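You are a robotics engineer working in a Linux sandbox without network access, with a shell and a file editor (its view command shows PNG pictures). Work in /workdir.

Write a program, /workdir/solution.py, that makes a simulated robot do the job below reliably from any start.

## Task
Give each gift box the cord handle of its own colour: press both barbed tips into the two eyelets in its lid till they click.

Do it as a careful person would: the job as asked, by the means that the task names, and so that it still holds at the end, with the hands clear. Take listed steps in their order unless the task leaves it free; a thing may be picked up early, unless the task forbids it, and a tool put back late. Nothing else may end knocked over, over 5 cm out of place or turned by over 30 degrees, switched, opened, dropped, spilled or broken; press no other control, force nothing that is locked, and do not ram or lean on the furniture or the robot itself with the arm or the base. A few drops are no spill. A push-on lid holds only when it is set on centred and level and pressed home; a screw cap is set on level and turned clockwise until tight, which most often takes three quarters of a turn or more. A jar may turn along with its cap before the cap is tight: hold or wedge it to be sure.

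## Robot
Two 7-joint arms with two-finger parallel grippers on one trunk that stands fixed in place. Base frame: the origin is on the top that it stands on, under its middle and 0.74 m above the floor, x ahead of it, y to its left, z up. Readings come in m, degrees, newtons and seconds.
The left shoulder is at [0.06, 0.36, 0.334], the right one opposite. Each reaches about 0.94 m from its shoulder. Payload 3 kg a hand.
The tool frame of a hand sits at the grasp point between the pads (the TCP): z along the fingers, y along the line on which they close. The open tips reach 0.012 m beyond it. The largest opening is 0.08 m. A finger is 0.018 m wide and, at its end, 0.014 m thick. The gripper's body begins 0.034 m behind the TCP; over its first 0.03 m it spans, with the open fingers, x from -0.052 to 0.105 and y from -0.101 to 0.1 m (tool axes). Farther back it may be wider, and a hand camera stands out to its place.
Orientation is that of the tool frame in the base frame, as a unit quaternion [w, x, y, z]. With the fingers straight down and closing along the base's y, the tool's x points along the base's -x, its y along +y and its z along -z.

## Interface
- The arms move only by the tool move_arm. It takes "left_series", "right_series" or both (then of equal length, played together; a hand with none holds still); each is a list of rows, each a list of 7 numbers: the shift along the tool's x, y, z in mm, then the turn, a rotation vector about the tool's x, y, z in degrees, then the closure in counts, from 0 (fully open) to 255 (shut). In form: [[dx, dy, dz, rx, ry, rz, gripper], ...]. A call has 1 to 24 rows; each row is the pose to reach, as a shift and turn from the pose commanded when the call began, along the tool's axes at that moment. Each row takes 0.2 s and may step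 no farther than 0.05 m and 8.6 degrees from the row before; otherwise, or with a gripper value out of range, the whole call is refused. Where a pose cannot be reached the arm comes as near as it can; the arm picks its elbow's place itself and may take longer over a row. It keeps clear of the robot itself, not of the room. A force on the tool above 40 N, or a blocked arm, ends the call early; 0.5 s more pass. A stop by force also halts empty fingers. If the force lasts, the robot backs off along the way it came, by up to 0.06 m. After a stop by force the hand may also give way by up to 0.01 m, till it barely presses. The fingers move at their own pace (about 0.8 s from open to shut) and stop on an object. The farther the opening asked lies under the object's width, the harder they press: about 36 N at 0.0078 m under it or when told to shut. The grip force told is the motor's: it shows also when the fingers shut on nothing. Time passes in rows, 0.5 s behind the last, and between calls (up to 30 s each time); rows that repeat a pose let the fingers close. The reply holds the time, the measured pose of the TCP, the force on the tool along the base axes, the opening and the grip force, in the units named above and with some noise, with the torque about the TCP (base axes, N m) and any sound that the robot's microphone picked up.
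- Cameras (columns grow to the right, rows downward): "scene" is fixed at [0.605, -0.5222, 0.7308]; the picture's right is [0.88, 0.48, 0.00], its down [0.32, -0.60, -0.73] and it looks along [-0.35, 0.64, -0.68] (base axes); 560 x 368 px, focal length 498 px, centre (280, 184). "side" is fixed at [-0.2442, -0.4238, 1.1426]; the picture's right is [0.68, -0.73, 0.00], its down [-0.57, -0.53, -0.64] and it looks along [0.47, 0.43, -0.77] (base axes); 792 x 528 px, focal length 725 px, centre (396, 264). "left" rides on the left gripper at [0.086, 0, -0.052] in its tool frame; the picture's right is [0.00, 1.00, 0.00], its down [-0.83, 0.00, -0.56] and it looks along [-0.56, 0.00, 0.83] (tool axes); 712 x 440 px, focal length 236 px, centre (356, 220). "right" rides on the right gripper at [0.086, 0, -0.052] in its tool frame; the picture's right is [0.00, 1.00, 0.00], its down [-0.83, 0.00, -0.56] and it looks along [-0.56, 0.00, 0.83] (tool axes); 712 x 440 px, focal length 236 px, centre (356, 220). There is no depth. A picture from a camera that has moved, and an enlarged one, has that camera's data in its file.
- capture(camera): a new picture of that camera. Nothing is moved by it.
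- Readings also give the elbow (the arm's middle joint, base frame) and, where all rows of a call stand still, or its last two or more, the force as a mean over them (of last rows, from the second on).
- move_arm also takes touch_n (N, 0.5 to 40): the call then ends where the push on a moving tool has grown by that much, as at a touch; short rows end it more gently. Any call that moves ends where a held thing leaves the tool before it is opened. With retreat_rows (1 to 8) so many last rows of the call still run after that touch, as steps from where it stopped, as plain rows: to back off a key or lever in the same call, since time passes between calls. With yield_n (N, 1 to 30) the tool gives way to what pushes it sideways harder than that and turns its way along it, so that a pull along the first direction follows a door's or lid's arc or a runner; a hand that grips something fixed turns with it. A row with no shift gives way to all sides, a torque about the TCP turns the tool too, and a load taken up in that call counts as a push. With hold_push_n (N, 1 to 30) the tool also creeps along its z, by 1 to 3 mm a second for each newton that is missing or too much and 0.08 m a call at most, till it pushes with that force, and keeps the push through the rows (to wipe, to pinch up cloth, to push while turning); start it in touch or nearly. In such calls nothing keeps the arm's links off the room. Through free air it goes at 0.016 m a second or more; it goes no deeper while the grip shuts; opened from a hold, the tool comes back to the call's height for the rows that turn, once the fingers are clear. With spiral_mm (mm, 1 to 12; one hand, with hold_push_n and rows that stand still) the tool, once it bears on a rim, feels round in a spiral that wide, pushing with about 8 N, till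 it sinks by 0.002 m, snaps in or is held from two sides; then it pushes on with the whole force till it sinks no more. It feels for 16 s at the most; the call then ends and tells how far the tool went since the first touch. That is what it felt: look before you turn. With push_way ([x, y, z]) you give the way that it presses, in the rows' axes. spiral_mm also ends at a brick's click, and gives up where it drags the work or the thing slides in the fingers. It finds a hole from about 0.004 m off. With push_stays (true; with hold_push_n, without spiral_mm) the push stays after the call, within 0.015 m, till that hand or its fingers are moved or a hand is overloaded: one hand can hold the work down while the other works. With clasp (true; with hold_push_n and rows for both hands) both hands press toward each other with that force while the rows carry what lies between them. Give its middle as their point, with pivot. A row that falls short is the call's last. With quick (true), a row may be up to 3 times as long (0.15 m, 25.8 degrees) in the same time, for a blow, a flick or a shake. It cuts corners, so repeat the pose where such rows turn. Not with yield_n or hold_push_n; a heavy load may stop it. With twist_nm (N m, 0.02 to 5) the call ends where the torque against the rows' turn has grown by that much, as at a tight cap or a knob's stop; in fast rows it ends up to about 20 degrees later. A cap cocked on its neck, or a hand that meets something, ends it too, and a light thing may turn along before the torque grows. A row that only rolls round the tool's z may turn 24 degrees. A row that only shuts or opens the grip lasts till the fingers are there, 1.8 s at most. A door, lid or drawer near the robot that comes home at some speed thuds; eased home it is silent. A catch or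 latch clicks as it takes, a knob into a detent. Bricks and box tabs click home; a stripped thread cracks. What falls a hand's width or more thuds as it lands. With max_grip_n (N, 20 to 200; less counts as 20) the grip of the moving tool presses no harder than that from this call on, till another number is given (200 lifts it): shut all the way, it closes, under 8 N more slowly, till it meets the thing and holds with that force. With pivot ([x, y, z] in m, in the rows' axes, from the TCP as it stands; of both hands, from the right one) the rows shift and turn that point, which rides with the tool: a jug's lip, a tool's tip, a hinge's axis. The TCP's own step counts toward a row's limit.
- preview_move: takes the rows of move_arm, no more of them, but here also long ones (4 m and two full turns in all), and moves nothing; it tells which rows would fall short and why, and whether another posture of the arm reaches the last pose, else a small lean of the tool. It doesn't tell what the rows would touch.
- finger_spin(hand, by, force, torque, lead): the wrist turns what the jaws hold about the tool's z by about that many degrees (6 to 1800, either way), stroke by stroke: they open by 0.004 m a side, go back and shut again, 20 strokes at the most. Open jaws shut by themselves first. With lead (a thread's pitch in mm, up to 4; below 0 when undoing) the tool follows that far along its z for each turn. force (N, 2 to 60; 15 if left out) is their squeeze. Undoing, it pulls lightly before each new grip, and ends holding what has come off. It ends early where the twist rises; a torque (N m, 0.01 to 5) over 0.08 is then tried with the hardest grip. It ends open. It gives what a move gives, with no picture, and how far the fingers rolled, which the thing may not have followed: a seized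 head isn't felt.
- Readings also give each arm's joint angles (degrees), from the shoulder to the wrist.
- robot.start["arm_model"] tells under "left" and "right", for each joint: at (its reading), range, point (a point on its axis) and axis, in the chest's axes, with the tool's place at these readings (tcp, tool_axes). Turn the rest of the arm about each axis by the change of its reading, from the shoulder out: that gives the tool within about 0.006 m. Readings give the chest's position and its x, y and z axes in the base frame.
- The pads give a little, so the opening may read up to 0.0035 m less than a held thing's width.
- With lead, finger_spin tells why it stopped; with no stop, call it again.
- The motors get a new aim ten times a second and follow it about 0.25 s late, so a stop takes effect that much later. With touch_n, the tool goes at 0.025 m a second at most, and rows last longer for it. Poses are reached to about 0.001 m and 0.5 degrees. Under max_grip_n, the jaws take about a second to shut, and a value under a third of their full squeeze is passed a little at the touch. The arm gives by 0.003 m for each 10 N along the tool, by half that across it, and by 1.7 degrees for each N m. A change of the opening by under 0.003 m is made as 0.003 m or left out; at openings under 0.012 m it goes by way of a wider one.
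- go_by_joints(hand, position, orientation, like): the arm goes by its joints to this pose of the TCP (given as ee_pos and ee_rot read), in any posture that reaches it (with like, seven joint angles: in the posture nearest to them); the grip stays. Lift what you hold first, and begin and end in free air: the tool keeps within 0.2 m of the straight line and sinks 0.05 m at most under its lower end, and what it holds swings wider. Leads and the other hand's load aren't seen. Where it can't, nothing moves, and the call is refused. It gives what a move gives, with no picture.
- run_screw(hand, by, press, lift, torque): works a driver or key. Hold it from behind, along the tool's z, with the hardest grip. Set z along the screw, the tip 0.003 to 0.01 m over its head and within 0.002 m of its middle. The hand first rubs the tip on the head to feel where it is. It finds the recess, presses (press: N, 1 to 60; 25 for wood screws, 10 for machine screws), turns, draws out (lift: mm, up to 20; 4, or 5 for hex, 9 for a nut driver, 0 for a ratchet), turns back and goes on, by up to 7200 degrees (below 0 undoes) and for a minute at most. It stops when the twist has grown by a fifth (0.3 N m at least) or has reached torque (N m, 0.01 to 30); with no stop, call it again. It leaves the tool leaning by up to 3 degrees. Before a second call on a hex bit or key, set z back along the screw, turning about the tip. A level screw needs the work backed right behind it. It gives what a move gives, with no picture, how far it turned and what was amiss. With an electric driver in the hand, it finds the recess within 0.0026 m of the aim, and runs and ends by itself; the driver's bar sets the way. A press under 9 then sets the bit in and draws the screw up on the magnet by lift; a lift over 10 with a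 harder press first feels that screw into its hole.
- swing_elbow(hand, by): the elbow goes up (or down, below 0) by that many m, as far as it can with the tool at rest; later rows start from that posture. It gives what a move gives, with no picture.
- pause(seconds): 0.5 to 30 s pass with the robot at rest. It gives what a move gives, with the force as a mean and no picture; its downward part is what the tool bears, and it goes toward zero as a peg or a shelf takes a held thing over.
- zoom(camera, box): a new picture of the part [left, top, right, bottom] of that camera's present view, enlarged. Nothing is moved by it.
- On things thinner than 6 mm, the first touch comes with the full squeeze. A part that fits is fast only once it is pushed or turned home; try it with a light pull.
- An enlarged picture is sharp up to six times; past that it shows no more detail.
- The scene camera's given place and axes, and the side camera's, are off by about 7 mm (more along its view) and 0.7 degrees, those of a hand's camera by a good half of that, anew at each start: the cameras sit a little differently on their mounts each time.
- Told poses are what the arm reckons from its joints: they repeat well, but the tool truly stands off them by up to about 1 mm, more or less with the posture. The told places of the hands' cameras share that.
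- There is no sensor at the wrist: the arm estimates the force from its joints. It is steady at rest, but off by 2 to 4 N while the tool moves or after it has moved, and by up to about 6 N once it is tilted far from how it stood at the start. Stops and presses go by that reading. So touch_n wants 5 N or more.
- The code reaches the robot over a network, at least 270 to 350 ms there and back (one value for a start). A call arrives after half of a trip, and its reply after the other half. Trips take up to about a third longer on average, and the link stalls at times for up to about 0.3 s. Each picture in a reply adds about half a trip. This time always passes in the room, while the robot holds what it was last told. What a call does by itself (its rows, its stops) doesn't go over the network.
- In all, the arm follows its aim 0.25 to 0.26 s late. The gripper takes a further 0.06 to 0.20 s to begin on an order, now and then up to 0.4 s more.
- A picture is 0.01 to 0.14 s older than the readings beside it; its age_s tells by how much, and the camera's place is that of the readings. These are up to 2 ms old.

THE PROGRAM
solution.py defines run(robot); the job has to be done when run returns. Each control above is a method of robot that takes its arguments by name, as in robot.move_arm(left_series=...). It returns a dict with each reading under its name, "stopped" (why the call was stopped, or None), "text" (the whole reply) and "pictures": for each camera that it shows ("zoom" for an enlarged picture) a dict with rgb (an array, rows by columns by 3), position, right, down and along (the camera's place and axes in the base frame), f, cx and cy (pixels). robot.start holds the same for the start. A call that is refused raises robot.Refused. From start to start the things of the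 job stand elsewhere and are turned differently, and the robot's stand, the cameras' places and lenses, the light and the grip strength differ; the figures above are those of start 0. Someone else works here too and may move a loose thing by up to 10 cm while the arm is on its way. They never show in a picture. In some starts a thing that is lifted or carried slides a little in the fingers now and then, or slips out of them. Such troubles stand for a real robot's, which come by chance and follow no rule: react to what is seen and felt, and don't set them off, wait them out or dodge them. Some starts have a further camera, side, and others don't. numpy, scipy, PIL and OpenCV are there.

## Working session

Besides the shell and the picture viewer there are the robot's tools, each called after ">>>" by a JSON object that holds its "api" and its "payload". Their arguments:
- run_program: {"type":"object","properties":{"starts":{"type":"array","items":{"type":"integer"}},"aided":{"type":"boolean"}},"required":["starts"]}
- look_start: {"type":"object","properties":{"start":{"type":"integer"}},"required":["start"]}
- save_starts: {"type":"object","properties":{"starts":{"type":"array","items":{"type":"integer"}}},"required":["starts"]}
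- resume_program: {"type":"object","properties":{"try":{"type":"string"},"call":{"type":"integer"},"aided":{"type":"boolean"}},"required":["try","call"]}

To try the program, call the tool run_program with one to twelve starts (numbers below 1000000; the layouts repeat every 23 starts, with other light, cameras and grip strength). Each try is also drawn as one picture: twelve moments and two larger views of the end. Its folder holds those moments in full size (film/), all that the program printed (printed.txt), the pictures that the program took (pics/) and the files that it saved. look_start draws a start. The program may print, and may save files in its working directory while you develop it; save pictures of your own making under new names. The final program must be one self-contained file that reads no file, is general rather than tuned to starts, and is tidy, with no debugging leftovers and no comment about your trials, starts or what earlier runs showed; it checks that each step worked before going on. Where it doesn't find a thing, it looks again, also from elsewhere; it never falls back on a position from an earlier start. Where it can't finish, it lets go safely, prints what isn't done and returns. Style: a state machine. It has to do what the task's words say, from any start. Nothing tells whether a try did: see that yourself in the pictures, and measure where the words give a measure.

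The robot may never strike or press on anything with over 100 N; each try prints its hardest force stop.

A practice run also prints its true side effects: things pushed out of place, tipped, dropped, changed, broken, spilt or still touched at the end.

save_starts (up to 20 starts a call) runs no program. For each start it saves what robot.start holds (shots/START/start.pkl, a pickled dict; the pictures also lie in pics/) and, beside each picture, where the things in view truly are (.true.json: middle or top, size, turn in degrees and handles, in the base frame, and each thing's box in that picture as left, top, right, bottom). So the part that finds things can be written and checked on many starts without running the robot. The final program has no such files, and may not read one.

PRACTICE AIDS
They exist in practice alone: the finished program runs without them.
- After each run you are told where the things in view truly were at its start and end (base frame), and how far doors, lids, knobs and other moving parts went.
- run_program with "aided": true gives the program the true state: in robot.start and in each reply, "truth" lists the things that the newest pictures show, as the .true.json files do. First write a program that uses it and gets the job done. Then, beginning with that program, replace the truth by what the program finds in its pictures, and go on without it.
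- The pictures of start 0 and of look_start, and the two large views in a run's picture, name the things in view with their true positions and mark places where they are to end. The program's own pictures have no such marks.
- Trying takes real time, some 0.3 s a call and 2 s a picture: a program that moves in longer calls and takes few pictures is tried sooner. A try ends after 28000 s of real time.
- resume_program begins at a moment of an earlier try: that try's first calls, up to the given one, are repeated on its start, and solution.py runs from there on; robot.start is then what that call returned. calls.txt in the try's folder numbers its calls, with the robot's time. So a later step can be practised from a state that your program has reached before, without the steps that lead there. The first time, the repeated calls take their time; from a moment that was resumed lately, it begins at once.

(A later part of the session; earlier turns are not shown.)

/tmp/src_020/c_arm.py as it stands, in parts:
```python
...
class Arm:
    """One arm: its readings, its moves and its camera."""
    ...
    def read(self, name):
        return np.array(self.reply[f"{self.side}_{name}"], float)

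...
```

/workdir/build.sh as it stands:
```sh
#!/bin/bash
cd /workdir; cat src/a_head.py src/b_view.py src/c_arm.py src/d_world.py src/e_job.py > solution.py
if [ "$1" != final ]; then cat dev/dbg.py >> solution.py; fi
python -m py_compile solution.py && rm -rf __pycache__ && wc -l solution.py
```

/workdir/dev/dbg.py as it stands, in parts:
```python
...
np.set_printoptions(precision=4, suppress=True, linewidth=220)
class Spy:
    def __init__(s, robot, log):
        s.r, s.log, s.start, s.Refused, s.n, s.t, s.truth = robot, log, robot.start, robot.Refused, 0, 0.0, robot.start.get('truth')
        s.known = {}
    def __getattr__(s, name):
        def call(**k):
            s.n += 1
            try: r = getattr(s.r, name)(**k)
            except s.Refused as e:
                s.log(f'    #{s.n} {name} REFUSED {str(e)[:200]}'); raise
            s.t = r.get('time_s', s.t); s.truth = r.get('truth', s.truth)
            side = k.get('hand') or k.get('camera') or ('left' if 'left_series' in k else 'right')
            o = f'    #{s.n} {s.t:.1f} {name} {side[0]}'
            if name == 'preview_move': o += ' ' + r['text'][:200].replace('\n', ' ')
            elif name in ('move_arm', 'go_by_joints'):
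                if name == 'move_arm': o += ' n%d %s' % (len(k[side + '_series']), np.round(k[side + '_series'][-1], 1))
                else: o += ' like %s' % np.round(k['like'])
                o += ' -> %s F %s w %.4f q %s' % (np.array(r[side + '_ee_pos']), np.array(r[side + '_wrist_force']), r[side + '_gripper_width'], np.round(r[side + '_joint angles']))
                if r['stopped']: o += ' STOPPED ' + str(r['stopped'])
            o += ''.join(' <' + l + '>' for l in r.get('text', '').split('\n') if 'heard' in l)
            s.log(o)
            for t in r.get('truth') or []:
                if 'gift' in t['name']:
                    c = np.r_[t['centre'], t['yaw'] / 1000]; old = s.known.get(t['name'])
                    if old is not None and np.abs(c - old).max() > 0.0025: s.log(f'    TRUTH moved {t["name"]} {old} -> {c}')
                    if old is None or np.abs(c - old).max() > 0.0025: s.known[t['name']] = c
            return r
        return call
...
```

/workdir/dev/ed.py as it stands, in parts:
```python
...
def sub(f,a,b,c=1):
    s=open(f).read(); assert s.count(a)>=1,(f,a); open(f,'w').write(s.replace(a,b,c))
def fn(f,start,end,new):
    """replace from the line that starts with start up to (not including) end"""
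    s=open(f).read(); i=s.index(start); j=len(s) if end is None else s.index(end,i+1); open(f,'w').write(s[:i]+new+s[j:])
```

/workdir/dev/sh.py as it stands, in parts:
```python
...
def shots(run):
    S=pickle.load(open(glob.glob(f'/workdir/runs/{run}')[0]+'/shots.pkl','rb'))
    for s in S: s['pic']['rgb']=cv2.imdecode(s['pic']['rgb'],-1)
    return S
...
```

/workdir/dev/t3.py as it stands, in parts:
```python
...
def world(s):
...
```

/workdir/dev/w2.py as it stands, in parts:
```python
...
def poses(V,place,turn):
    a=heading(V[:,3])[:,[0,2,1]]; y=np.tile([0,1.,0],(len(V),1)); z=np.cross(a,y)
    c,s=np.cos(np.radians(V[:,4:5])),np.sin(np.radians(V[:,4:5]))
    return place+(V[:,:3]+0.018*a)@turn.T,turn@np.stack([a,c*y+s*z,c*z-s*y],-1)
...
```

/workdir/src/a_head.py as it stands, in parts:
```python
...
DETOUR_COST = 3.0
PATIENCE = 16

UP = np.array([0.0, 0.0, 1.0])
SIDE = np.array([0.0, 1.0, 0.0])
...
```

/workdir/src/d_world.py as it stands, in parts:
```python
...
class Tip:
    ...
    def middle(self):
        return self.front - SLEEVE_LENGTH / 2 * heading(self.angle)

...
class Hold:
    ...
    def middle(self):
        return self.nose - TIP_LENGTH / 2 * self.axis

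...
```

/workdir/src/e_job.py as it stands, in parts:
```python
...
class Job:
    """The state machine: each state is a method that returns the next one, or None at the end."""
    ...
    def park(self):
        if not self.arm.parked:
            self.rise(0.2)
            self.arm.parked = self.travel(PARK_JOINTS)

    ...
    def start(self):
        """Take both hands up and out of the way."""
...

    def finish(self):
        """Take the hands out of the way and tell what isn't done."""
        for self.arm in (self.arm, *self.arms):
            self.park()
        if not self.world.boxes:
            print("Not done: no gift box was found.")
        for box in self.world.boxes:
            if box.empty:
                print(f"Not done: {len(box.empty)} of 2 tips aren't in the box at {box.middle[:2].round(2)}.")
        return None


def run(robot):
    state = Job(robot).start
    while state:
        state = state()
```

```bash
cd /workdir && python - <<'E'
import sys; sys.path.insert(0,'dev')
from ed import *
fn(J,'    def finish(self):',None,'''    def recover(self):
        """After a step that broke off: put down what is held and look at everything anew."""
        if not self.world.boxes:
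            return self.find_boxes
        return self.put_away if self.arm.holds else self.let_go

    def finish(self):
        """Take the hands out of the way."""
        for self.arm in (self.arm, *self.arms):
            self.park()
        return None

    def report(self):
        if not self.world.boxes:
            print("Not done: no gift box was found.")
        for box in self.world.boxes:
            if box.empty:
                print(f"Not done: {len(box.empty)} of 2 tips aren't in the box at {box.middle[:2].round(2)}.")


def run(robot):
    job = Job(robot)
    state, fallbacks = job.start, [job.finish, job.let_go] + [job.recover] * MOST_FAULTS
    while state:
        try:
            state = state()
        except Exception as fault:
            print(f"The step {state.__name__} broke off: {fault}")
            state = fallbacks.pop() if fallbacks else None
    job.report()
''')
sub(A,'PATIENCE = 16\n','PATIENCE = 16\nMOST_FAULTS = 5\n')
s=open('dev/dbg.py').read()
i=s.index('def run(robot):')
s=s[:i]+'''SHORT = dict(survey='S', choose='c', approach='a', grasp='g', carry='C', locate_eyelet='l', line_up='u', aim='m', reseat='X', put_away='A', press='P', lay_down='L', regrip='R', let_go='o ', finish='F', start='', find_boxes='', calibrate='', recover='!')
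SHORT.update({k: '[' + k + ']' for k in MORE_STATES})
real_run = run
def run(robot):
    import functools
    f = open('log.txt', 'w')
    def log(x): f.write(x + '\\n'); f.flush()
    spy = Spy(robot, log); seq = []; shots = []; worlds = {}; cur = {}
    look = Arm.look
    def spy_look(arm, *a):
        job = cur['job']; v = look(arm, *a); p = dict(v.picture); p['rgb'] = cv2.imencode('.png', p['rgb'])[1]
        shots.append(dict(n=spy.n, state=seq[-1], side=arm.side, pic=p, mount=arm.mount, place=arm.place, turn=arm.turn, args=a, truth=spy.truth,
                          hold=job.hold and (job.hold.nose, job.hold.slant), hue=job.tip and job.box.hue, width=float(arm.read('gripper_width')),
                          boxes=[(b.hue, b.middle, b.angle, list(b.seated)) for b in job.world.boxes], foot=job.world.chart_foot))
        return v
    Arm.look = spy_look
    fh = fit_hold
    def spy_fit(view, place, turn, hold, *a):
        h = fh(view, place, turn, hold, *a); log('    hold %s %.1f -> %s' % (hold.nose * 1000, hold.slant, h and '%s %.1f' % (h.nose * 1000, h.slant))); return h
    globals()['fit_hold'] = spy_fit
    def wrapped(name, method):
        @functools.wraps(method)
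        def state(job):
            cur['job'] = job; cur['state'] = name
            t0 = time.process_time(); log(f'{name} @{spy.t:.1f} #{spy.n}'); seq.append(name)
            W = job.world
            if name in ('choose', 'carry', 'lay_down', 'put_away') + MORE_STATES:
                ix = W.boxes.index
                worlds[spy.n, name] = dict(boxes=[(b.hue, b.middle, b.angle, list(b.seated), b.mishaps) for b in W.boxes], foot=W.chart_foot,
                    tips=[(ix(t.box), t.front, t.angle, t.score, t.covered) for t in W.tips], cords={ix(b): c for b, c in W.cords.items()},
                    hold=job.hold and (job.hold.nose, job.hold.slant), box=job.tip and ix(job.box), side=job.arm.side, joints=job.arm.joints, mounts=[a.mount for a in job.arms])
            try: nxt = method(job)
            except Exception:
                log(traceback.format_exc()); print(traceback.format_exc()[-500:]); raise
            if name in ('survey', 'find_boxes', 'locate_eyelet', 'line_up'): log('  boxes ' + '; '.join('%d %s %.1f %s m%d' % (b.hue, b.middle[:2], b.angle, np.array(b.seated, int), b.mishaps) for b in W.boxes))
            if name == 'survey': log('  tips ' + '; '.join('%d %s %.0f s%.2f c%d' % (t.box.hue, t.front.round(3), t.angle, t.score, t.covered) for t in W.tips))
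            if name == 'calibrate': log('  mounts ' + ' '.join(str(a.mount * 1000) for a in job.arms))
            if name in ('choose', 'carry', 'lay_down') and job.plan and job.tip: log('  plan %s hue %d cost %.1f first %s last %s about %s' % (job.plan.arm.side, job.box.hue, job.plan.cost, job.plan.poses[0].round(3), job.plan.poses[-1].round(3), job.plan.about if isinstance(job.plan.about, int) else ''))
            log('  cpu %.1f' % (time.process_time() - t0))
            if spy.t > TIME_OUT: log('TIME OUT'); return None
            return nxt
        return state
    for name in SHORT: setattr(Job, name, wrapped(name, getattr(Job, name)))
    hook(spy, cur, log, seq)
    real_run(spy)
    pickle.dump(shots, open('shots.pkl', 'wb'))
    pickle.dump((worlds, {k: v for k, v in robot.start.items() if k != 'truth'}), open('worlds.pkl', 'wb'))
    print('%.0f s' % spy.t, ''.join(SHORT.get(x, x) for x in seq), [sum(b.seated) for b in cur['job'].world.boxes])
'''
s=s.replace('class Spy:','TIME_OUT = 1000\nMORE_STATES = ()\ndef hook(spy, cur, log, seq): pass\nclass Spy:')
open('dev/dbg.py','w').write(s)
open('build.sh','w').write('''#!/bin/bash
cd /workdir; cat src/a_head.py src/b_view.py src/c_arm.py src/d_world.py src/e_job.py > solution.py
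if [ "$1" != final ]; then cat dev/dbg.py >> solution.py; fi
if [ -f "$1" ]; then cat $1 >> solution.py; fi
python -m py_compile solution.py && rm -rf __pycache__ && wc -l solution.py
''')
E
./build.sh; cat dev/odd.py
```

```text
1693 solution.py
"""odd.py run pattern : print the log of the states that match a pattern of state letters"""
import sys,re
short = dict(survey='S', choose='c', approach='a', grasp='g', carry='C', locate_eyelet='l', line_up='u', aim='m', reseat='X', put_away='A', press='P', lay_down='L', regrip='R', let_go='o', finish='F', drag='D', shake_off='H', pinch='p')
def blocks(run):
    out=[]
    for l in open(f'/workdir/runs/{run}/log.txt').read().split('\n'):
        if re.match(r'[a-z_]+ @',l): out.append([short.get(l.split()[0],'?'),[l]])
        elif out: out[-1][1].append(l)
    return out
if __name__=='__main__':
  for run in sys.argv[2:]:
    Bk=blocks(run); seq=''.join(b[0] for b in Bk)
    for m in re.finditer(sys.argv[1],seq):
        print('==',run,m.start(),m.group())
        a,b=m.span(1) if m.groups() else m.span()
        for blk in Bk[a:b]:
            for l in blk[1]:
                if re.search('zoom|capture|cpu|is in reach',l): continue
                l=re.sub(r' n\d+ \[[^]]*\]','',l); l=re.sub(r'like \[[^]]*\]','',l); l=re.sub(' +',' ',l).replace('move_arm','mv').replace('go_by_joints','gj')
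                print(l[:230])
```

>>> {"api": "run_program", "payload": {"starts": [23,24,25,26,27,28,29,30,77,32,33,34], "aided": true}}

```text
start 23: the program ran to its end; ended at 463 s after 278 calls; force stops 0; side effects: pressed on the robot itself with the arm or base; picture: runs/021_start23/film.png
truly, at the start (base frame, m): purple cord handle middle [0.228, 0.011, 0.003]; purple cord tip middle [0.293, 0.051, 0.007], turned -81.0 degrees; purple cord tip middle [0.302, -0.008, 0.007], turned -81.0 degrees; pink cord handle middle [0.237, -0.12, 0.003]; pink cord tip middle [0.296, -0.073, 0.007], turned -75.0 degrees; pink cord tip middle [0.312, -0.131, 0.007], turned -75.0 degrees; green cord handle middle [0.24, 0.312, 0.003]; green cord tip middle [0.316, 0.306, 0.007], turned -118.0 degrees; green cord tip middle [0.288, 0.253, 0.007], turned -118.0 degrees; green gift box middle [0.445, -0.124, 0.03], turned -117.0 degrees; purple cord spool middle [0.635, 0.53, 0.045], turned -90.0 degrees; purple gift box middle [0.449, 0.236, 0.03], turned -78.0 degrees; handle chart middle [0.613, 0.127, 0.113], turned -92.0 degrees; pink gift box middle [0.435, 0.044, 0.03], turned -84.0 degrees; green webbing roll middle [0.625, -0.38, 0.013], turned -90.0 degrees
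truly, at the end (base frame, m): purple cord handle middle [0.46, 0.264, 0.073]; purple cord tip middle [0.456, 0.201, 0.066], turned 130.0 degrees; purple cord tip middle [0.442, 0.272, 0.066], turned 35.0 degrees; pink cord handle middle [0.441, 0.028, 0.074]; pink cord tip middle [0.439, 0.008, 0.066], turned -138.0 degrees; pink cord tip middle [0.432, 0.079, 0.066], turned 32.0 degrees; green cord handle middle [0.451, -0.189, 0.035]; green cord tip middle [0.439, -0.288, 0.007], turned -172.0 degrees; green cord tip middle [0.437, -0.133, 0.066], turned -158.0 degrees
Not done: 1 of 2 tips aren't in the box at [ 0.45 -0.1 ].
463 s ScagClumPo ScagClumPo ScagClumPo ScagClumPo ScagCLRgClumPo ScagCLRgClumCo ScScSF [2, 2, 1]

start 24: the program ran to its end; ended at 514 s after 312 calls; force stops 0; side effects: none; picture: runs/021_start24/film.png
truly, at the start (base frame, m): purple cord handle middle [0.247, -0.017, 0.003]; purple cord tip middle [0.319, -0.015, 0.007], turned -107.0 degrees; purple cord tip middle [0.301, -0.074, 0.006], turned -107.0 degrees; pink cord handle middle [0.2, -0.2, 0.003]; pink cord tip middle [0.245, -0.138, 0.007], turned -59.0 degrees; pink cord tip middle [0.275, -0.19, 0.007], turned -59.0 degrees; green cord handle middle [0.174, -0.031, 0.003]; green cord tip middle [0.213, 0.034, 0.006], turned -59.0 degrees; green cord tip middle [0.243, -0.012, 0.007], turned -66.0 degrees; green gift box middle [0.451, -0.275, 0.03], turned -104.0 degrees; handle chart middle [0.616, -0.128, 0.113], turned -93.0 degrees; purple cord spool middle [0.635, 0.38, 0.045], turned -90.0 degrees; purple gift box middle [0.422, 0.1, 0.03], turned -62.0 degrees; green webbing roll middle [0.625, -0.53, 0.013], turned -90.0 degrees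; pink gift box middle [0.414, -0.056, 0.03], turned -79.0 degrees
truly, at the end (base frame, m): purple cord handle middle [0.445, 0.091, 0.078]; purple cord tip middle [0.438, 0.068, 0.066], turned 179.0 degrees; purple cord tip middle [0.405, 0.131, 0.066], turned -33.0 degrees; pink cord handle middle [0.414, -0.049, 0.075]; pink cord tip middle [0.421, -0.091, 0.066], turned 151.0 degrees; pink cord tip middle [0.407, -0.02, 0.066], turned -64.0 degrees; green cord handle middle [0.457, -0.279, 0.076]; green cord tip middle [0.459, -0.239, 0.066], turned 117.0 degrees; green cord tip middle [0.442, -0.309, 0.066], turned 63.0 degrees
514 s ScagCLRgClumPo ScagClumPo ScagClumPo ScagCLRgClumPo ScagClumPmPmPo ScagCLRgClumPXPo SF [2, 2, 2]

start 25: the program ran to its end; ended at 413 s after 265 calls; force stops 0; side effects: none; picture: runs/021_start25/film.png
truly, at the start (base frame, m): purple cord handle middle [0.226, -0.042, 0.003]; purple cord tip middle [0.286, 0.004, 0.007], turned -76.0 degrees; purple cord tip middle [0.301, -0.054, 0.007], turned -76.0 degrees; pink cord handle middle [0.263, -0.128, 0.003]; pink cord tip middle [0.334, -0.102, 0.007], turned -94.0 degrees; pink cord tip middle [0.331, -0.162, 0.007], turned -94.0 degrees; green cord handle middle [0.213, 0.154, 0.003]; green cord tip middle [0.281, 0.187, 0.007], turned -87.0 degrees; green cord tip middle [0.284, 0.127, 0.007], turned -87.0 degrees; purple gift box middle [0.468, 0.207, 0.03], turned -95.0 degrees; pink gift box middle [0.43, 0.049, 0.03], turned -108.0 degrees; green gift box middle [0.438, -0.129, 0.03], turned -106.0 degrees; handle chart middle [0.623, 0.034, 0.113], turned -93.0 degrees; purple cord spool middle [0.635, 0.48, 0.045], turned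 -90.0 degrees; green webbing roll middle [0.625, -0.43, 0.013], turned -90.0 degrees
truly, at the end (base frame, m): purple cord handle middle [0.484, 0.183, 0.077]; purple cord tip middle [0.471, 0.242, 0.066], turned 79.0 degrees; purple cord tip middle [0.464, 0.171, 0.066], turned -34.0 degrees; pink cord handle middle [0.454, 0.066, 0.078]; pink cord tip middle [0.44, 0.084, 0.066], turned 97.0 degrees; pink cord tip middle [0.419, 0.015, 0.066], turned 160.0 degrees; green cord handle middle [0.447, -0.13, 0.071]; green cord tip middle [0.448, -0.094, 0.066], turned -159.0 degrees; green cord tip middle [0.428, -0.163, 0.066], turned -151.0 degrees
413 s ScagClumPo ScagClumPo ScagClumPo ScagClumPo ScagClumPo ScagClumPo SF [2, 2, 2]

start 26: the program ran to its end; ended at 387 s after 255 calls; force stops 0; side effects: none; picture: runs/021_start26/film.png
truly, at the start (base frame, m): purple cord handle middle [0.209, 0.035, 0.003]; purple cord tip middle [0.265, 0.085, 0.007], turned -72.0 degrees; purple cord tip middle [0.284, 0.029, 0.007], turned -72.0 degrees; pink cord handle middle [0.202, -0.114, 0.003]; pink cord tip middle [0.278, -0.105, 0.007], turned -106.0 degrees; pink cord tip middle [0.261, -0.162, 0.007], turned -106.0 degrees; green cord handle middle [0.189, 0.175, 0.003]; green cord tip middle [0.262, 0.195, 0.007], turned -99.0 degrees; green cord tip middle [0.253, 0.135, 0.007], turned -99.0 degrees; handle chart middle [0.61, -0.008, 0.113], turned -87.0 degrees; purple gift box middle [0.44, 0.228, 0.03], turned -110.0 degrees; green gift box middle [0.425, -0.196, 0.03], turned -94.0 degrees; pink gift box middle [0.416, 0.037, 0.03], turned -120.0 degrees; purple cord spool middle [0.635, 0.48, 0.045], turned -90.0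 degrees; green webbing roll middle [0.625, -0.43, 0.013], turned -90.0 degrees
truly, at the end (base frame, m): purple cord handle middle [0.465, 0.242, 0.077]; purple cord tip middle [0.452, 0.262, 0.066], turned 117.0 degrees; purple cord tip middle [0.427, 0.195, 0.066], turned 140.0 degrees; pink cord handle middle [0.41, 0.022, 0.074]; pink cord tip middle [0.433, 0.069, 0.066], turned 108.0 degrees; pink cord tip middle [0.398, 0.006, 0.066], turned 23.0 degrees; green cord handle middle [0.435, -0.176, 0.075]; green cord tip middle [0.428, -0.16, 0.066], turned -129.0 degrees; green cord tip middle [0.423, -0.232, 0.066], turned 168.0 degrees
387 s ScagClumPo ScagClumPo ScagClumPo ScagClumPo ScagClumPo ScagClumPo SF [2, 2, 2]

start 27: the program ran to its end; ended at 501 s after 285 calls; force stops 0; side effects: none; picture: runs/021_start27/film.png
truly, at the start (base frame, m): purple cord handle middle [0.278, -0.085, 0.003]; purple cord tip middle [0.343, -0.045, 0.007], turned -82.0 degrees; purple cord tip middle [0.351, -0.105, 0.007], turned -82.0 degrees; pink cord handle middle [0.226, -0.205, 0.003]; pink cord tip middle [0.284, -0.156, 0.007], turned -72.0 degrees; pink cord tip middle [0.302, -0.213, 0.007], turned -72.0 degrees; green cord handle middle [0.181, 0.021, 0.003]; green cord tip middle [0.254, 0.043, 0.007], turned -96.0 degrees; green cord tip middle [0.247, -0.017, 0.007], turned -96.0 degrees; purple gift box middle [0.421, 0.095, 0.03], turned -95.0 degrees; handle chart middle [0.617, -0.124, 0.113], turned -94.0 degrees; green gift box middle [0.432, -0.234, 0.03], turned -76.0 degrees; pink gift box middle [0.431, -0.077, 0.03], turned -92.0 degrees; green webbing roll middle [0.625, -0.53, 0.013], turned -90.0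 degrees; purple cord spool middle [0.635, 0.38, 0.045], turned -90.0 degrees
truly, at the end (base frame, m): purple cord handle middle [0.434, 0.067, 0.079]; purple cord tip middle [0.424, 0.13, 0.066], turned 18.0 degrees; purple cord tip middle [0.418, 0.058, 0.066], turned -53.0 degrees; pink cord handle middle [0.444, -0.076, 0.075]; pink cord tip middle [0.432, -0.041, 0.066], turned 48.0 degrees; pink cord tip middle [0.43, -0.113, 0.066], turned 61.0 degrees; green cord handle middle [0.427, -0.223, 0.076]; green cord tip middle [0.441, -0.269, 0.066], turned 152.0 degrees; green cord tip middle [0.423, -0.198, 0.068], turned -42.0 degrees; pink gift box middle [0.431, -0.077, 0.03], turned -92.0 degrees; purple gift box middle [0.421, 0.094, 0.03], turned -95.0 degrees
500 s ScagClumPo ScagClumPo ScagCLRgClumPo ScagCLRgClumPo ScagClumPo ScagClumPo SF [2, 2, 2]

start 28: the program ran to its end; ended at 519 s after 315 calls; force stops 0; side effects: none; picture: runs/021_start28/film.png
truly, at the start (base frame, m): purple cord handle middle [0.163, -0.056, 0.003]; purple cord tip middle [0.212, 0.001, 0.007], turned -64.0 degrees; purple cord tip middle [0.238, -0.052, 0.007], turned -64.0 degrees; pink cord handle middle [0.031, -0.139, 0.003]; pink cord tip middle [0.1, -0.106, 0.007], turned -88.0 degrees; pink cord tip middle [0.102, -0.166, 0.007], turned -88.0 degrees; green cord handle middle [0.13, 0.116, 0.003]; green cord tip middle [0.167, 0.183, 0.007], turned -52.0 degrees; green cord tip middle [0.204, 0.136, 0.007], turned -52.0 degrees; handle chart middle [0.527, 0.024, 0.113], turned -89.0 degrees; green gift box middle [0.338, -0.206, 0.03], turned -83.0 degrees; purple cord spool middle [0.535, 0.43, 0.045], turned -90.0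 degrees; pink gift box middle [0.347, -0.05, 0.03], turned -106.0 degrees; green webbing roll middle [0.525, -0.48, 0.013], turned -90.0 degrees; purple gift box middle [0.317, 0.124, 0.03], turned -87.0 degrees
truly, at the end (base frame, m): purple cord handle middle [0.299, 0.133, 0.074]; purple cord tip middle [0.316, 0.16, 0.066], turned 14.0 degrees; purple cord tip middle [0.319, 0.088, 0.066], turned 157.0 degrees; pink cord handle middle [0.349, -0.058, 0.075]; pink cord tip middle [0.337, -0.085, 0.066], turned 52.0 degrees; pink cord tip middle [0.357, -0.015, 0.066], turned -141.0 degrees; green cord handle middle [0.355, -0.241, 0.073]; green cord tip middle [0.342, -0.242, 0.066], turned 72.0 degrees; green cord tip middle [0.334, -0.17, 0.066], turned 51.0 degrees
518 s ScagClumPo ScagClumPo ScagClumPo ScagCLRgCLRgClumPo ScagCLo ScagCLRgClumPo ScagClumPo SF [2, 2, 2]

start 29: the program ran to its end; ended at 403 s after 263 calls; force stops 0; side effects: none; picture: runs/021_start29/film.png
truly, at the start (base frame, m): purple cord handle middle [0.263, -0.09, 0.003]; purple cord tip middle [0.338, -0.092, 0.007], turned -115.0 degrees; purple cord tip middle [0.313, -0.147, 0.007], turned -115.0 degrees; pink cord handle middle [0.137, -0.154, 0.003]; pink cord tip middle [0.208, -0.126, 0.007], turned -92.0 degrees; pink cord tip middle [0.206, -0.186, 0.007], turned -92.0 degrees; green cord handle middle [0.257, 0.071, 0.003]; green cord tip middle [0.331, 0.086, 0.007], turned -102.0 degrees; green cord tip middle [0.319, 0.027, 0.007], turned -102.0 degrees; handle chart middle [0.618, 0.012, 0.113], turned -92.0 degrees; purple gift box middle [0.449, 0.097, 0.03], turned -68.0 degrees; green webbing roll middle [0.625, -0.53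, 0.013], turned -90.0 degrees; green gift box middle [0.406, -0.279, 0.03], turned -93.0 degrees; pink gift box middle [0.439, -0.093, 0.03], turned -71.0 degrees; purple cord spool middle [0.635, 0.38, 0.045], turned -90.0 degrees
truly, at the end (base frame, m): purple cord handle middle [0.444, 0.113, 0.074]; purple cord tip middle [0.436, 0.13, 0.066], turned 152.0 degrees; purple cord tip middle [0.463, 0.063, 0.066], turned 62.0 degrees; pink cord handle middle [0.458, -0.12, 0.08]; pink cord tip middle [0.427, -0.059, 0.066], turned 22.0 degrees; pink cord tip middle [0.451, -0.127, 0.066], turned -53.0 degrees; green cord handle middle [0.386, -0.27, 0.074]; green cord tip middle [0.404, -0.315, 0.066], turned -139.0 degrees; green cord tip middle [0.408, -0.243, 0.066], turned -87.0 degrees
403 s ScagClumPo ScagCLRgClumPo ScagClumPo ScagClumPo ScagClumPo ScagClumPo SF [2, 2, 2]

start 30: the program ran to its end; ended at 491 s after 290 calls; force stops 0; side effects: none; picture: runs/021_start30/film.png
truly, at the start (base frame, m): purple cord handle middle [0.292, 0.016, 0.003]; purple cord tip middle [0.339, 0.076, 0.007], turned -62.0 degrees; purple cord tip middle [0.368, 0.023, 0.007], turned -62.0 degrees; pink cord handle middle [0.258, -0.194, 0.003]; pink cord tip middle [0.307, -0.135, 0.007], turned -63.0 degrees; pink cord tip middle [0.334, -0.189, 0.007], turned -63.0 degrees; green cord handle middle [0.136, 0.13, 0.003]; green cord tip middle [0.211, 0.143, 0.007], turned -104.0 degrees; green cord tip middle [0.197, 0.084, 0.007], turned -104.0 degrees; purple cord spool middle [0.635, 0.48, 0.045], turned -90.0 degrees; handle chart middle [0.624, 0.035, 0.113], turned -91.0 degrees; purple gift box middle [0.422, 0.166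, 0.03], turned -99.0 degrees; green gift box middle [0.429, -0.172, 0.03], turned -111.0 degrees; pink gift box middle [0.456, 0.008, 0.03], turned -94.0 degrees; green webbing roll middle [0.625, -0.43, 0.013], turned -90.0 degrees
truly, at the end (base frame, m): purple cord handle middle [0.442, 0.195, 0.078]; purple cord tip middle [0.416, 0.131, 0.066], turned 142.0 degrees; purple cord tip middle [0.428, 0.202, 0.066], turned 23.0 degrees; pink cord handle middle [0.488, -0.002, 0.061]; pink cord tip middle [0.454, -0.028, 0.066], turned 41.0 degrees; pink cord tip middle [0.459, 0.044, 0.066], turned 79.0 degrees; green cord handle middle [0.421, -0.16, 0.073]; green cord tip middle [0.416, -0.206, 0.066], turned -158.0 degrees; green cord tip middle [0.442, -0.139, 0.066], turned -70.0 degrees
491 s ScagClumPo ScagCLRgClumPo ScagClumPo ScagCLRgClumPo ScagCLRgClumPo ScagClumPo SF [2, 2, 2]

start 77: the program ran to its end; ended at 841 s after 554 calls; force stops 0; side effects: none; picture: runs/021_start77/film.png
truly, at the start (base frame, m): purple cord handle middle [0.135, -0.011, 0.003]; purple cord tip middle [0.197, 0.039, 0.006], turned -80.0 degrees; purple cord tip middle [0.208, -0.025, 0.006], turned -81.0 degrees; pink cord handle middle [0.093, -0.055, 0.003]; pink cord tip middle [0.153, -0.003, 0.006], turned -61.0 degrees; pink cord tip middle [0.164, -0.059, 0.006], turned -70.0 degrees; green cord handle middle [0.179, 0.12, 0.003]; green cord tip middle [0.242, 0.163, 0.007], turned -79.0 degrees; green cord tip middle [0.253, 0.104, 0.007], turned -79.0 degrees; purple cord spool middle [0.535, 0.53, 0.045], turned -90.0 degrees; handle chart middle [0.524, 0.123, 0.113], turned -89.0 degrees; purple gift box middle [0.352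, 0.25, 0.03], turned -96.0 degrees; pink gift box middle [0.345, 0.085, 0.03], turned -90.0 degrees; green gift box middle [0.328, -0.054, 0.03], turned -86.0 degrees
truly, at the end (base frame, m): purple cord handle middle [0.367, 0.284, 0.071]; purple cord tip middle [0.348, 0.214, 0.066], turned -153.0 degrees; purple cord tip middle [0.355, 0.286, 0.066], turned 64.0 degrees; pink cord handle middle [0.36, 0.046, 0.057]; pink cord tip middle [0.391, 0.073, 0.006], turned -165.0 degrees; pink cord tip middle [0.346, 0.049, 0.066], turned 61.0 degrees; green cord handle middle [0.326, -0.077, 0.073]; green cord tip middle [0.326, -0.019, 0.066], turned 127.0 degrees; green cord tip middle [0.33, -0.091, 0.066], turned 70.0 degrees
Not done: 1 of 2 tips aren't in the box at [0.34 0.08].
841 s ScagClumPo ScagClumPo ScagCLRgClumPmPmPmPmPmPmPmPmPAo ScagClumPo ScagCLo ScagCLo ScagCLo ScagCLo ScagCLo ScagCLRgClumPo ScagCLo ScagCLRgClCo ScagCLRgClumPo ScScSF [2, 1, 2]

start 32: the program ran to its end; ended at 467 s after 275 calls; force stops 0; side effects: none; picture: runs/021_start32/film.png
truly, at the start (base frame, m): purple cord handle middle [0.32, -0.095, 0.003]; purple cord tip middle [0.377, -0.045, 0.007], turned -72.0 degrees; purple cord tip middle [0.395, -0.102, 0.007], turned -72.0 degrees; pink cord handle middle [0.195, -0.179, 0.003]; pink cord tip middle [0.247, -0.124, 0.007], turned -66.0 degrees; pink cord tip middle [0.271, -0.179, 0.007], turned -66.0 degrees; green cord handle middle [0.154, 0.114, 0.003]; green cord tip middle [0.229, 0.104, 0.007], turned -120.0 degrees; green cord tip middle [0.199, 0.053, 0.007], turned -120.0 degrees; purple cord spool middle [0.635, 0.43, 0.045], turned -90.0 degrees; purple gift box middle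 [0.45, 0.166, 0.03], turned -116.0 degrees; handle chart middle [0.618, 0.031, 0.113], turned -90.0 degrees; green gift box middle [0.421, -0.229, 0.03], turned -70.0 degrees; green webbing roll middle [0.625, -0.48, 0.013], turned -90.0 degrees; pink gift box middle [0.453, -0.005, 0.03], turned -93.0 degrees
truly, at the end (base frame, m): purple cord handle middle [0.449, 0.194, 0.073]; purple cord tip middle [0.465, 0.198, 0.066], turned 121.0 degrees; purple cord tip middle [0.434, 0.133, 0.066], turned 42.0 degrees; pink cord handle middle [0.461, -0.01, 0.075]; pink cord tip middle [0.455, 0.031, 0.066], turned 77.0 degrees; pink cord tip middle [0.451, -0.041, 0.066], turned 116.0 degrees; green cord handle middle [0.414, -0.23, 0.072]; green cord tip middle [0.408, -0.195, 0.066], turned 131.0 degrees; green cord tip middle [0.433, -0.263, 0.066], turned 148.0 degrees
467 s ScacagCLRgClumPo ScagClumPo ScagCLRgClumPo ScagClumPo ScagClumPo ScagClumPo SF [2, 2, 2]

start 33: the program ran to its end; ended at 451 s after 275 calls; force stops 0; side effects: none; picture: runs/021_start33/film.png
truly, at the start (base frame, m): purple cord handle middle [0.257, -0.049, 0.003]; purple cord tip middle [0.332, -0.037, 0.007], turned -104.0 degrees; purple cord tip middle [0.318, -0.095, 0.007], turned -104.0 degrees; pink cord handle middle [0.173, -0.149, 0.003]; pink cord tip middle [0.231, -0.099, 0.007], turned -72.0 degrees; pink cord tip middle [0.249, -0.157, 0.007], turned -72.0 degrees; green cord handle middle [0.25, 0.036, 0.003]; green cord tip middle [0.287, 0.102, 0.007], turned -52.0 degrees; green cord tip middle [0.324, 0.055, 0.007], turned -52.0 degrees; purple gift box middle [0.446, 0.182, 0.03], turned -118.0 degrees; green gift box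 middle [0.468, -0.194, 0.03], turned -94.0 degrees; handle chart middle [0.614, -0.018, 0.113], turned -91.0 degrees; pink gift box middle [0.427, -0.043, 0.03], turned -113.0 degrees; purple cord spool middle [0.635, 0.43, 0.045], turned -90.0 degrees; green webbing roll middle [0.625, -0.48, 0.013], turned -90.0 degrees
truly, at the end (base frame, m): purple cord handle middle [0.474, 0.205, 0.079]; purple cord tip middle [0.428, 0.15, 0.066], turned 151.0 degrees; purple cord tip middle [0.463, 0.213, 0.066], turned 12.0 degrees; pink cord handle middle [0.434, -0.05, 0.076]; pink cord tip middle [0.441, -0.01, 0.066], turned 30.0 degrees; pink cord tip middle [0.413, -0.076, 0.066], turned 12.0 degrees; green cord handle middle [0.477, -0.195, 0.075]; green cord tip middle [0.47, -0.159, 0.066], turned -104.0 degrees; green cord tip middle [0.466, -0.23, 0.066], turned 81.0 degrees
451 s ScagClumPo ScagCLRgClumPo ScagClumPo ScagClumPo ScagClumPo ScagCLRgClumPo SF [2, 2, 2]

start 34: the program ran to its end; ended at 789 s after 514 calls; force stops 0; side effects: none; picture: runs/021_start34/film.png
truly, at the start (base frame, m): purple cord handle middle [0.265, 0.048, 0.003]; purple cord tip middle [0.339, 0.062, 0.007], turned -102.0 degrees; purple cord tip middle [0.326, 0.003, 0.007], turned -102.0 degrees; pink cord handle middle [0.219, -0.096, 0.003]; pink cord tip middle [0.289, -0.068, 0.007], turned -91.0 degrees; pink cord tip middle [0.288, -0.128, 0.007], turned -91.0 degrees; green cord handle middle [0.187, 0.163, 0.003]; green cord tip middle [0.261, 0.179, 0.007], turned -101.0 degrees; green cord tip middle [0.249, 0.12, 0.007], turned -101.0 degrees; green gift box middle [0.447, -0.123, 0.03], turned -80.0 degrees; handle chart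 middle [0.624, 0.049, 0.113], turned -87.0 degrees; pink gift box middle [0.46, 0.029, 0.03], turned -94.0 degrees; purple cord spool middle [0.635, 0.48, 0.045], turned -90.0 degrees; purple gift box middle [0.453, 0.222, 0.03], turned -117.0 degrees; green webbing roll middle [0.625, -0.43, 0.013], turned -90.0 degrees
truly, at the end (base frame, m): purple cord handle middle [0.448, 0.226, 0.074]; purple cord tip middle [0.429, 0.172, 0.066], turned 127.0 degrees; purple cord tip middle [0.469, 0.254, 0.066], turned 21.0 degrees; pink cord handle middle [0.492, 0.037, 0.064]; pink cord tip middle [0.463, 0.066, 0.066], turned 107.0 degrees; pink cord tip middle [0.458, -0.006, 0.066], turned 53.0 degrees; green cord handle middle [0.472, -0.139, 0.076]; green cord tip middle [0.453, -0.158, 0.066], turned -147.0 degrees; green cord tip middle [0.441, -0.088, 0.066], turned 98.0 degrees
Not done: 1 of 2 tips aren't in the box at [0.45 0.22].
789 s ScagClumPmPmPmPmPmPmPmPmPAo ScagClumPo ScagCLRgClumPo ScagClumPo ScagCLRgClumPo ScagClumPmPmPmPmPmPXo ScagClumPmPmPmPmPo ScagCLRgCAo ScScagClumPXPXPXo ScSF [1, 2, 2]
```

```bash
cd /workdir && python dev/odd.py '(CLRgClumCo)' 021_start23; grep -n "TRUTH\|STOP\|REFUSED\|thud" runs/021_start23/log.txt | cut -c1-250; cat runs/021_start23/printed.txt | cut -c1-400
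```

```text
== 021_start23 61 CLRgClumCo
carry @401.8 #243
 #244 404.5 mv l -> [ 0.3655 -0.2775 0.13 ] F [-1. -2.2 0.9] w 0.0115 q [64. 41. 1. 88. -1. 51. 88.]
 hold [30.1017 -0.99 4.839 ] 0.0 -> [30.2617 -0.7575 5.0471] 0.0
 plan left hue 130 cost 0.3 first [ 0.367 -0.277 0.14 24.028 0. ] last [ 0.367 -0.277 0.013 24.028 0. ] about 
lay_down @404.5 #245
 #246 410.5 gj l -> [ 0.3397 -0.2686 0.1198] F [ 0.8 -0.3 -0.6] w 0.0115 q [ 86. 42. -24. 93. 21. 49. 89.]
 #248 412.6 mv l -> [ 0.3401 -0.2685 0.0397] F [0. 0.4 0.2] w 0.0115 q [ 84. 50. -20. 91. 23. 43. 88.]
 #249 414.4 mv l -> [ 0.34 -0.2689 0.0134] F [-0.9 -0.5 1.1] w 0.0115 q [ 83. 53. -19. 90. 24. 41. 88.]
 plan left hue 130 cost 4.4 first [ 0.34 -0.269 0.12 395. 0. ] last [ 0.341 -0.269 0.14 395. -43. ] about 
regrip @414.4 #249
 #250 416.1 mv l -> [ 0.3398 -0.2689 0.0133] F [-0.8 -0.6 0.9] w 0.0176 q [ 83. 53. -19. 90. 24. 41. 88.]
 #251 418.3 mv l -> [ 0.3408 -0.2685 0.0164] F [0.7 2. 3. ] w 0.0176 q [53. 54. 6. 88. 52. 51. 52.]
grasp @418.3 #251
 #252 420.0 mv l -> [ 0.3407 -0.2686 0.0163] F [0.7 2.1 3. ] w 0.0109 q [53. 54. 6. 88. 52. 51. 52.]
 #253 421.3 mv l -> [ 0.3407 -0.2691 0.0504] F [0.5 0.4 3.7] w 0.0109 q [53. 50. 6. 90. 52. 53. 54.]
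 hold [15.9672 -0. 28.4057] 42.8 -> [15.8721 -0.81 28.2897] 42.8
carry @421.3 #254
 #255 424.0 mv l -> [ 0.3406 -0.2678 0.1288] F [-0.5 0.1 2.8] w 0.0109 q [53. 41. 5. 94. 50. 56. 59.]
 hold [15.8721 -0.81 28.2897] 42.8 -> [15.8563 -1.0425 28.2703] 42.8
 #257 427.7 gj l -> [ 0.3965 -0.1778 0.1702] F [-0.1 -1.5 -0.2] w 0.0112 q [ 70. 22. -9. 121. 78. 13. 5.]
 #258 gj REFUSED it found no way there; nothing moved
 #259 429.8 gj l -> [ 0.4405 -0.1416 0.1566] F [ 2.7 -0.8 0.4] w 0.0112 q [ 79. 29. -15. 118. 89. -8. -21.]
 #260 431.6 gj l -> [ 0.4519 -0.0885 0.1709] F [ 0. 0.8 -0.6] w 0.0112 q [ 95. 38. -31. 113. 112. -25. -55.]
 plan left hue 130 cost 3.1 first [ 0.452 -0.089 0.171 -10. 47.213] last [ 0.408 -0.082 0.145 -10. 47.213] about 1
locate_eyelet @431.6 #261
 hold [15.8563 -1.0425 28.2703] 42.8 -> [15.0145 -1.7025 27.2391] 42.8
 #265 435.6 mv l -> [ 0.4509 -0.0901 0.1192] F [-1.1 1.9 -1.6] w 0.0112 q [102. 48. -37. 114. 108. -18. -41.]
 boxes -78 [0.4501 0.2367] 101.6 [1 1] m0; -21 [0.4357 0.0445] 95.9 [1 1] m0; 130 [ 0.4436 -0.1252] 63.1 [1 0] m2
line_up @435.6 #265
 hold [15.0145 -1.7025 27.2391] 42.8 -> [15.3842 -1.56 27.7036] 42.8
 boxes -78 [0.4501 0.2367] 101.6 [1 1] m0; -21 [0.4357 0.0445] 95.9 [1 1] m0; 130 [ 0.4436 -0.1252] 63.1 [1 0] m2
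aim @435.6 #267
 #268 440.4 mv l -> [ 0.4519 -0.0893 0.0944] F [-1.3 1.6 -5.3] w 0.0112 q [107. 55. -42. 115. 104. -12. -31.] STOPPED stopped in row 3 (left hand): the arm was blocked (upper arm on the robot's body); the commanded pose is now the
carry @440.4 #268
 #269 443.6 mv l -> [ 0.4784 -0.0951 0.1655] F [14.2 -2.3 25.4] w 0.0000 q [102. 48. -40. 113. 101. -22. -39.] STOPPED stopped in row 2 (left hand): the arm was blocked; the commanded pose is now the measured one <heard: thud>
 TRUTH moved green gift box [ 0.445 -0.124 0.03 -0.117] -> [ 0.453 -0.101 0.03 -0.117]
 plan left hue 130 cost 3.1 first [ 0.452 -0.089 0.171 -10. 47.213] last [ 0.408 -0.082 0.145 -10. 47.213] about 1
let_go @443.6 #269
 #270 445.5 mv l -> [ 0.4449 -0.0892 0.0959] F [ 0.5 0.1 -2.2] w 0.0282 q [104. 55. -36. 114. 100. -22. -37.]
 #271 447.6 mv l -> [ 0.3991 -0.0782 0.1586] F [ 1. 0.9 -2. ] w 0.0282 q [114. 40. -41. 133. 76. -23. -9.]
 #272 448.9 mv l -> [ 0.3991 -0.0778 0.2003] F [ 1.2 1.4 -2. ] w 0.0282 q [119. 36. -47. 129. 96. -21. -32.]
275:    #160 go_by_joints REFUSED it found no way there; nothing moved
459:    #258 go_by_joints REFUSED it found no way there; nothing moved
480:    #268 440.4 move_arm l n3 [ 18.4   0.1  16.3  -0.1  -0.   -0.1 255. ] -> [ 0.4519 -0.0893  0.0944] F [-1.3  1.6 -5.3] w 0.0112 q [107.  55. -42. 115. 104. -12. -31.] STOPPED stopped in row 3 (left hand): the arm was blocked (upper arm on the r
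483:    #269 443.6 move_arm l n2 [-26.   -0.3 -24.3  -0.3  -0.    0.3 255. ] -> [ 0.4784 -0.0951  0.1655] F [14.2 -2.3 25.4] w 0.0000 q [102.  48. -40. 113. 101. -22. -39.] STOPPED stopped in row 2 (left hand): the arm was blocked; the commanded pose
484:    TRUTH moved green gift box [ 0.445 -0.124  0.03  -0.117] -> [ 0.453 -0.101  0.03  -0.117]
Not done: 1 of 2 tips aren't in the box at [ 0.45 -0.1 ].
463 s ScagClumPo ScagClumPo ScagClumPo ScagClumPo ScagCLRgClumPo ScagCLRgClumCo ScScSF [2, 2, 1]
```

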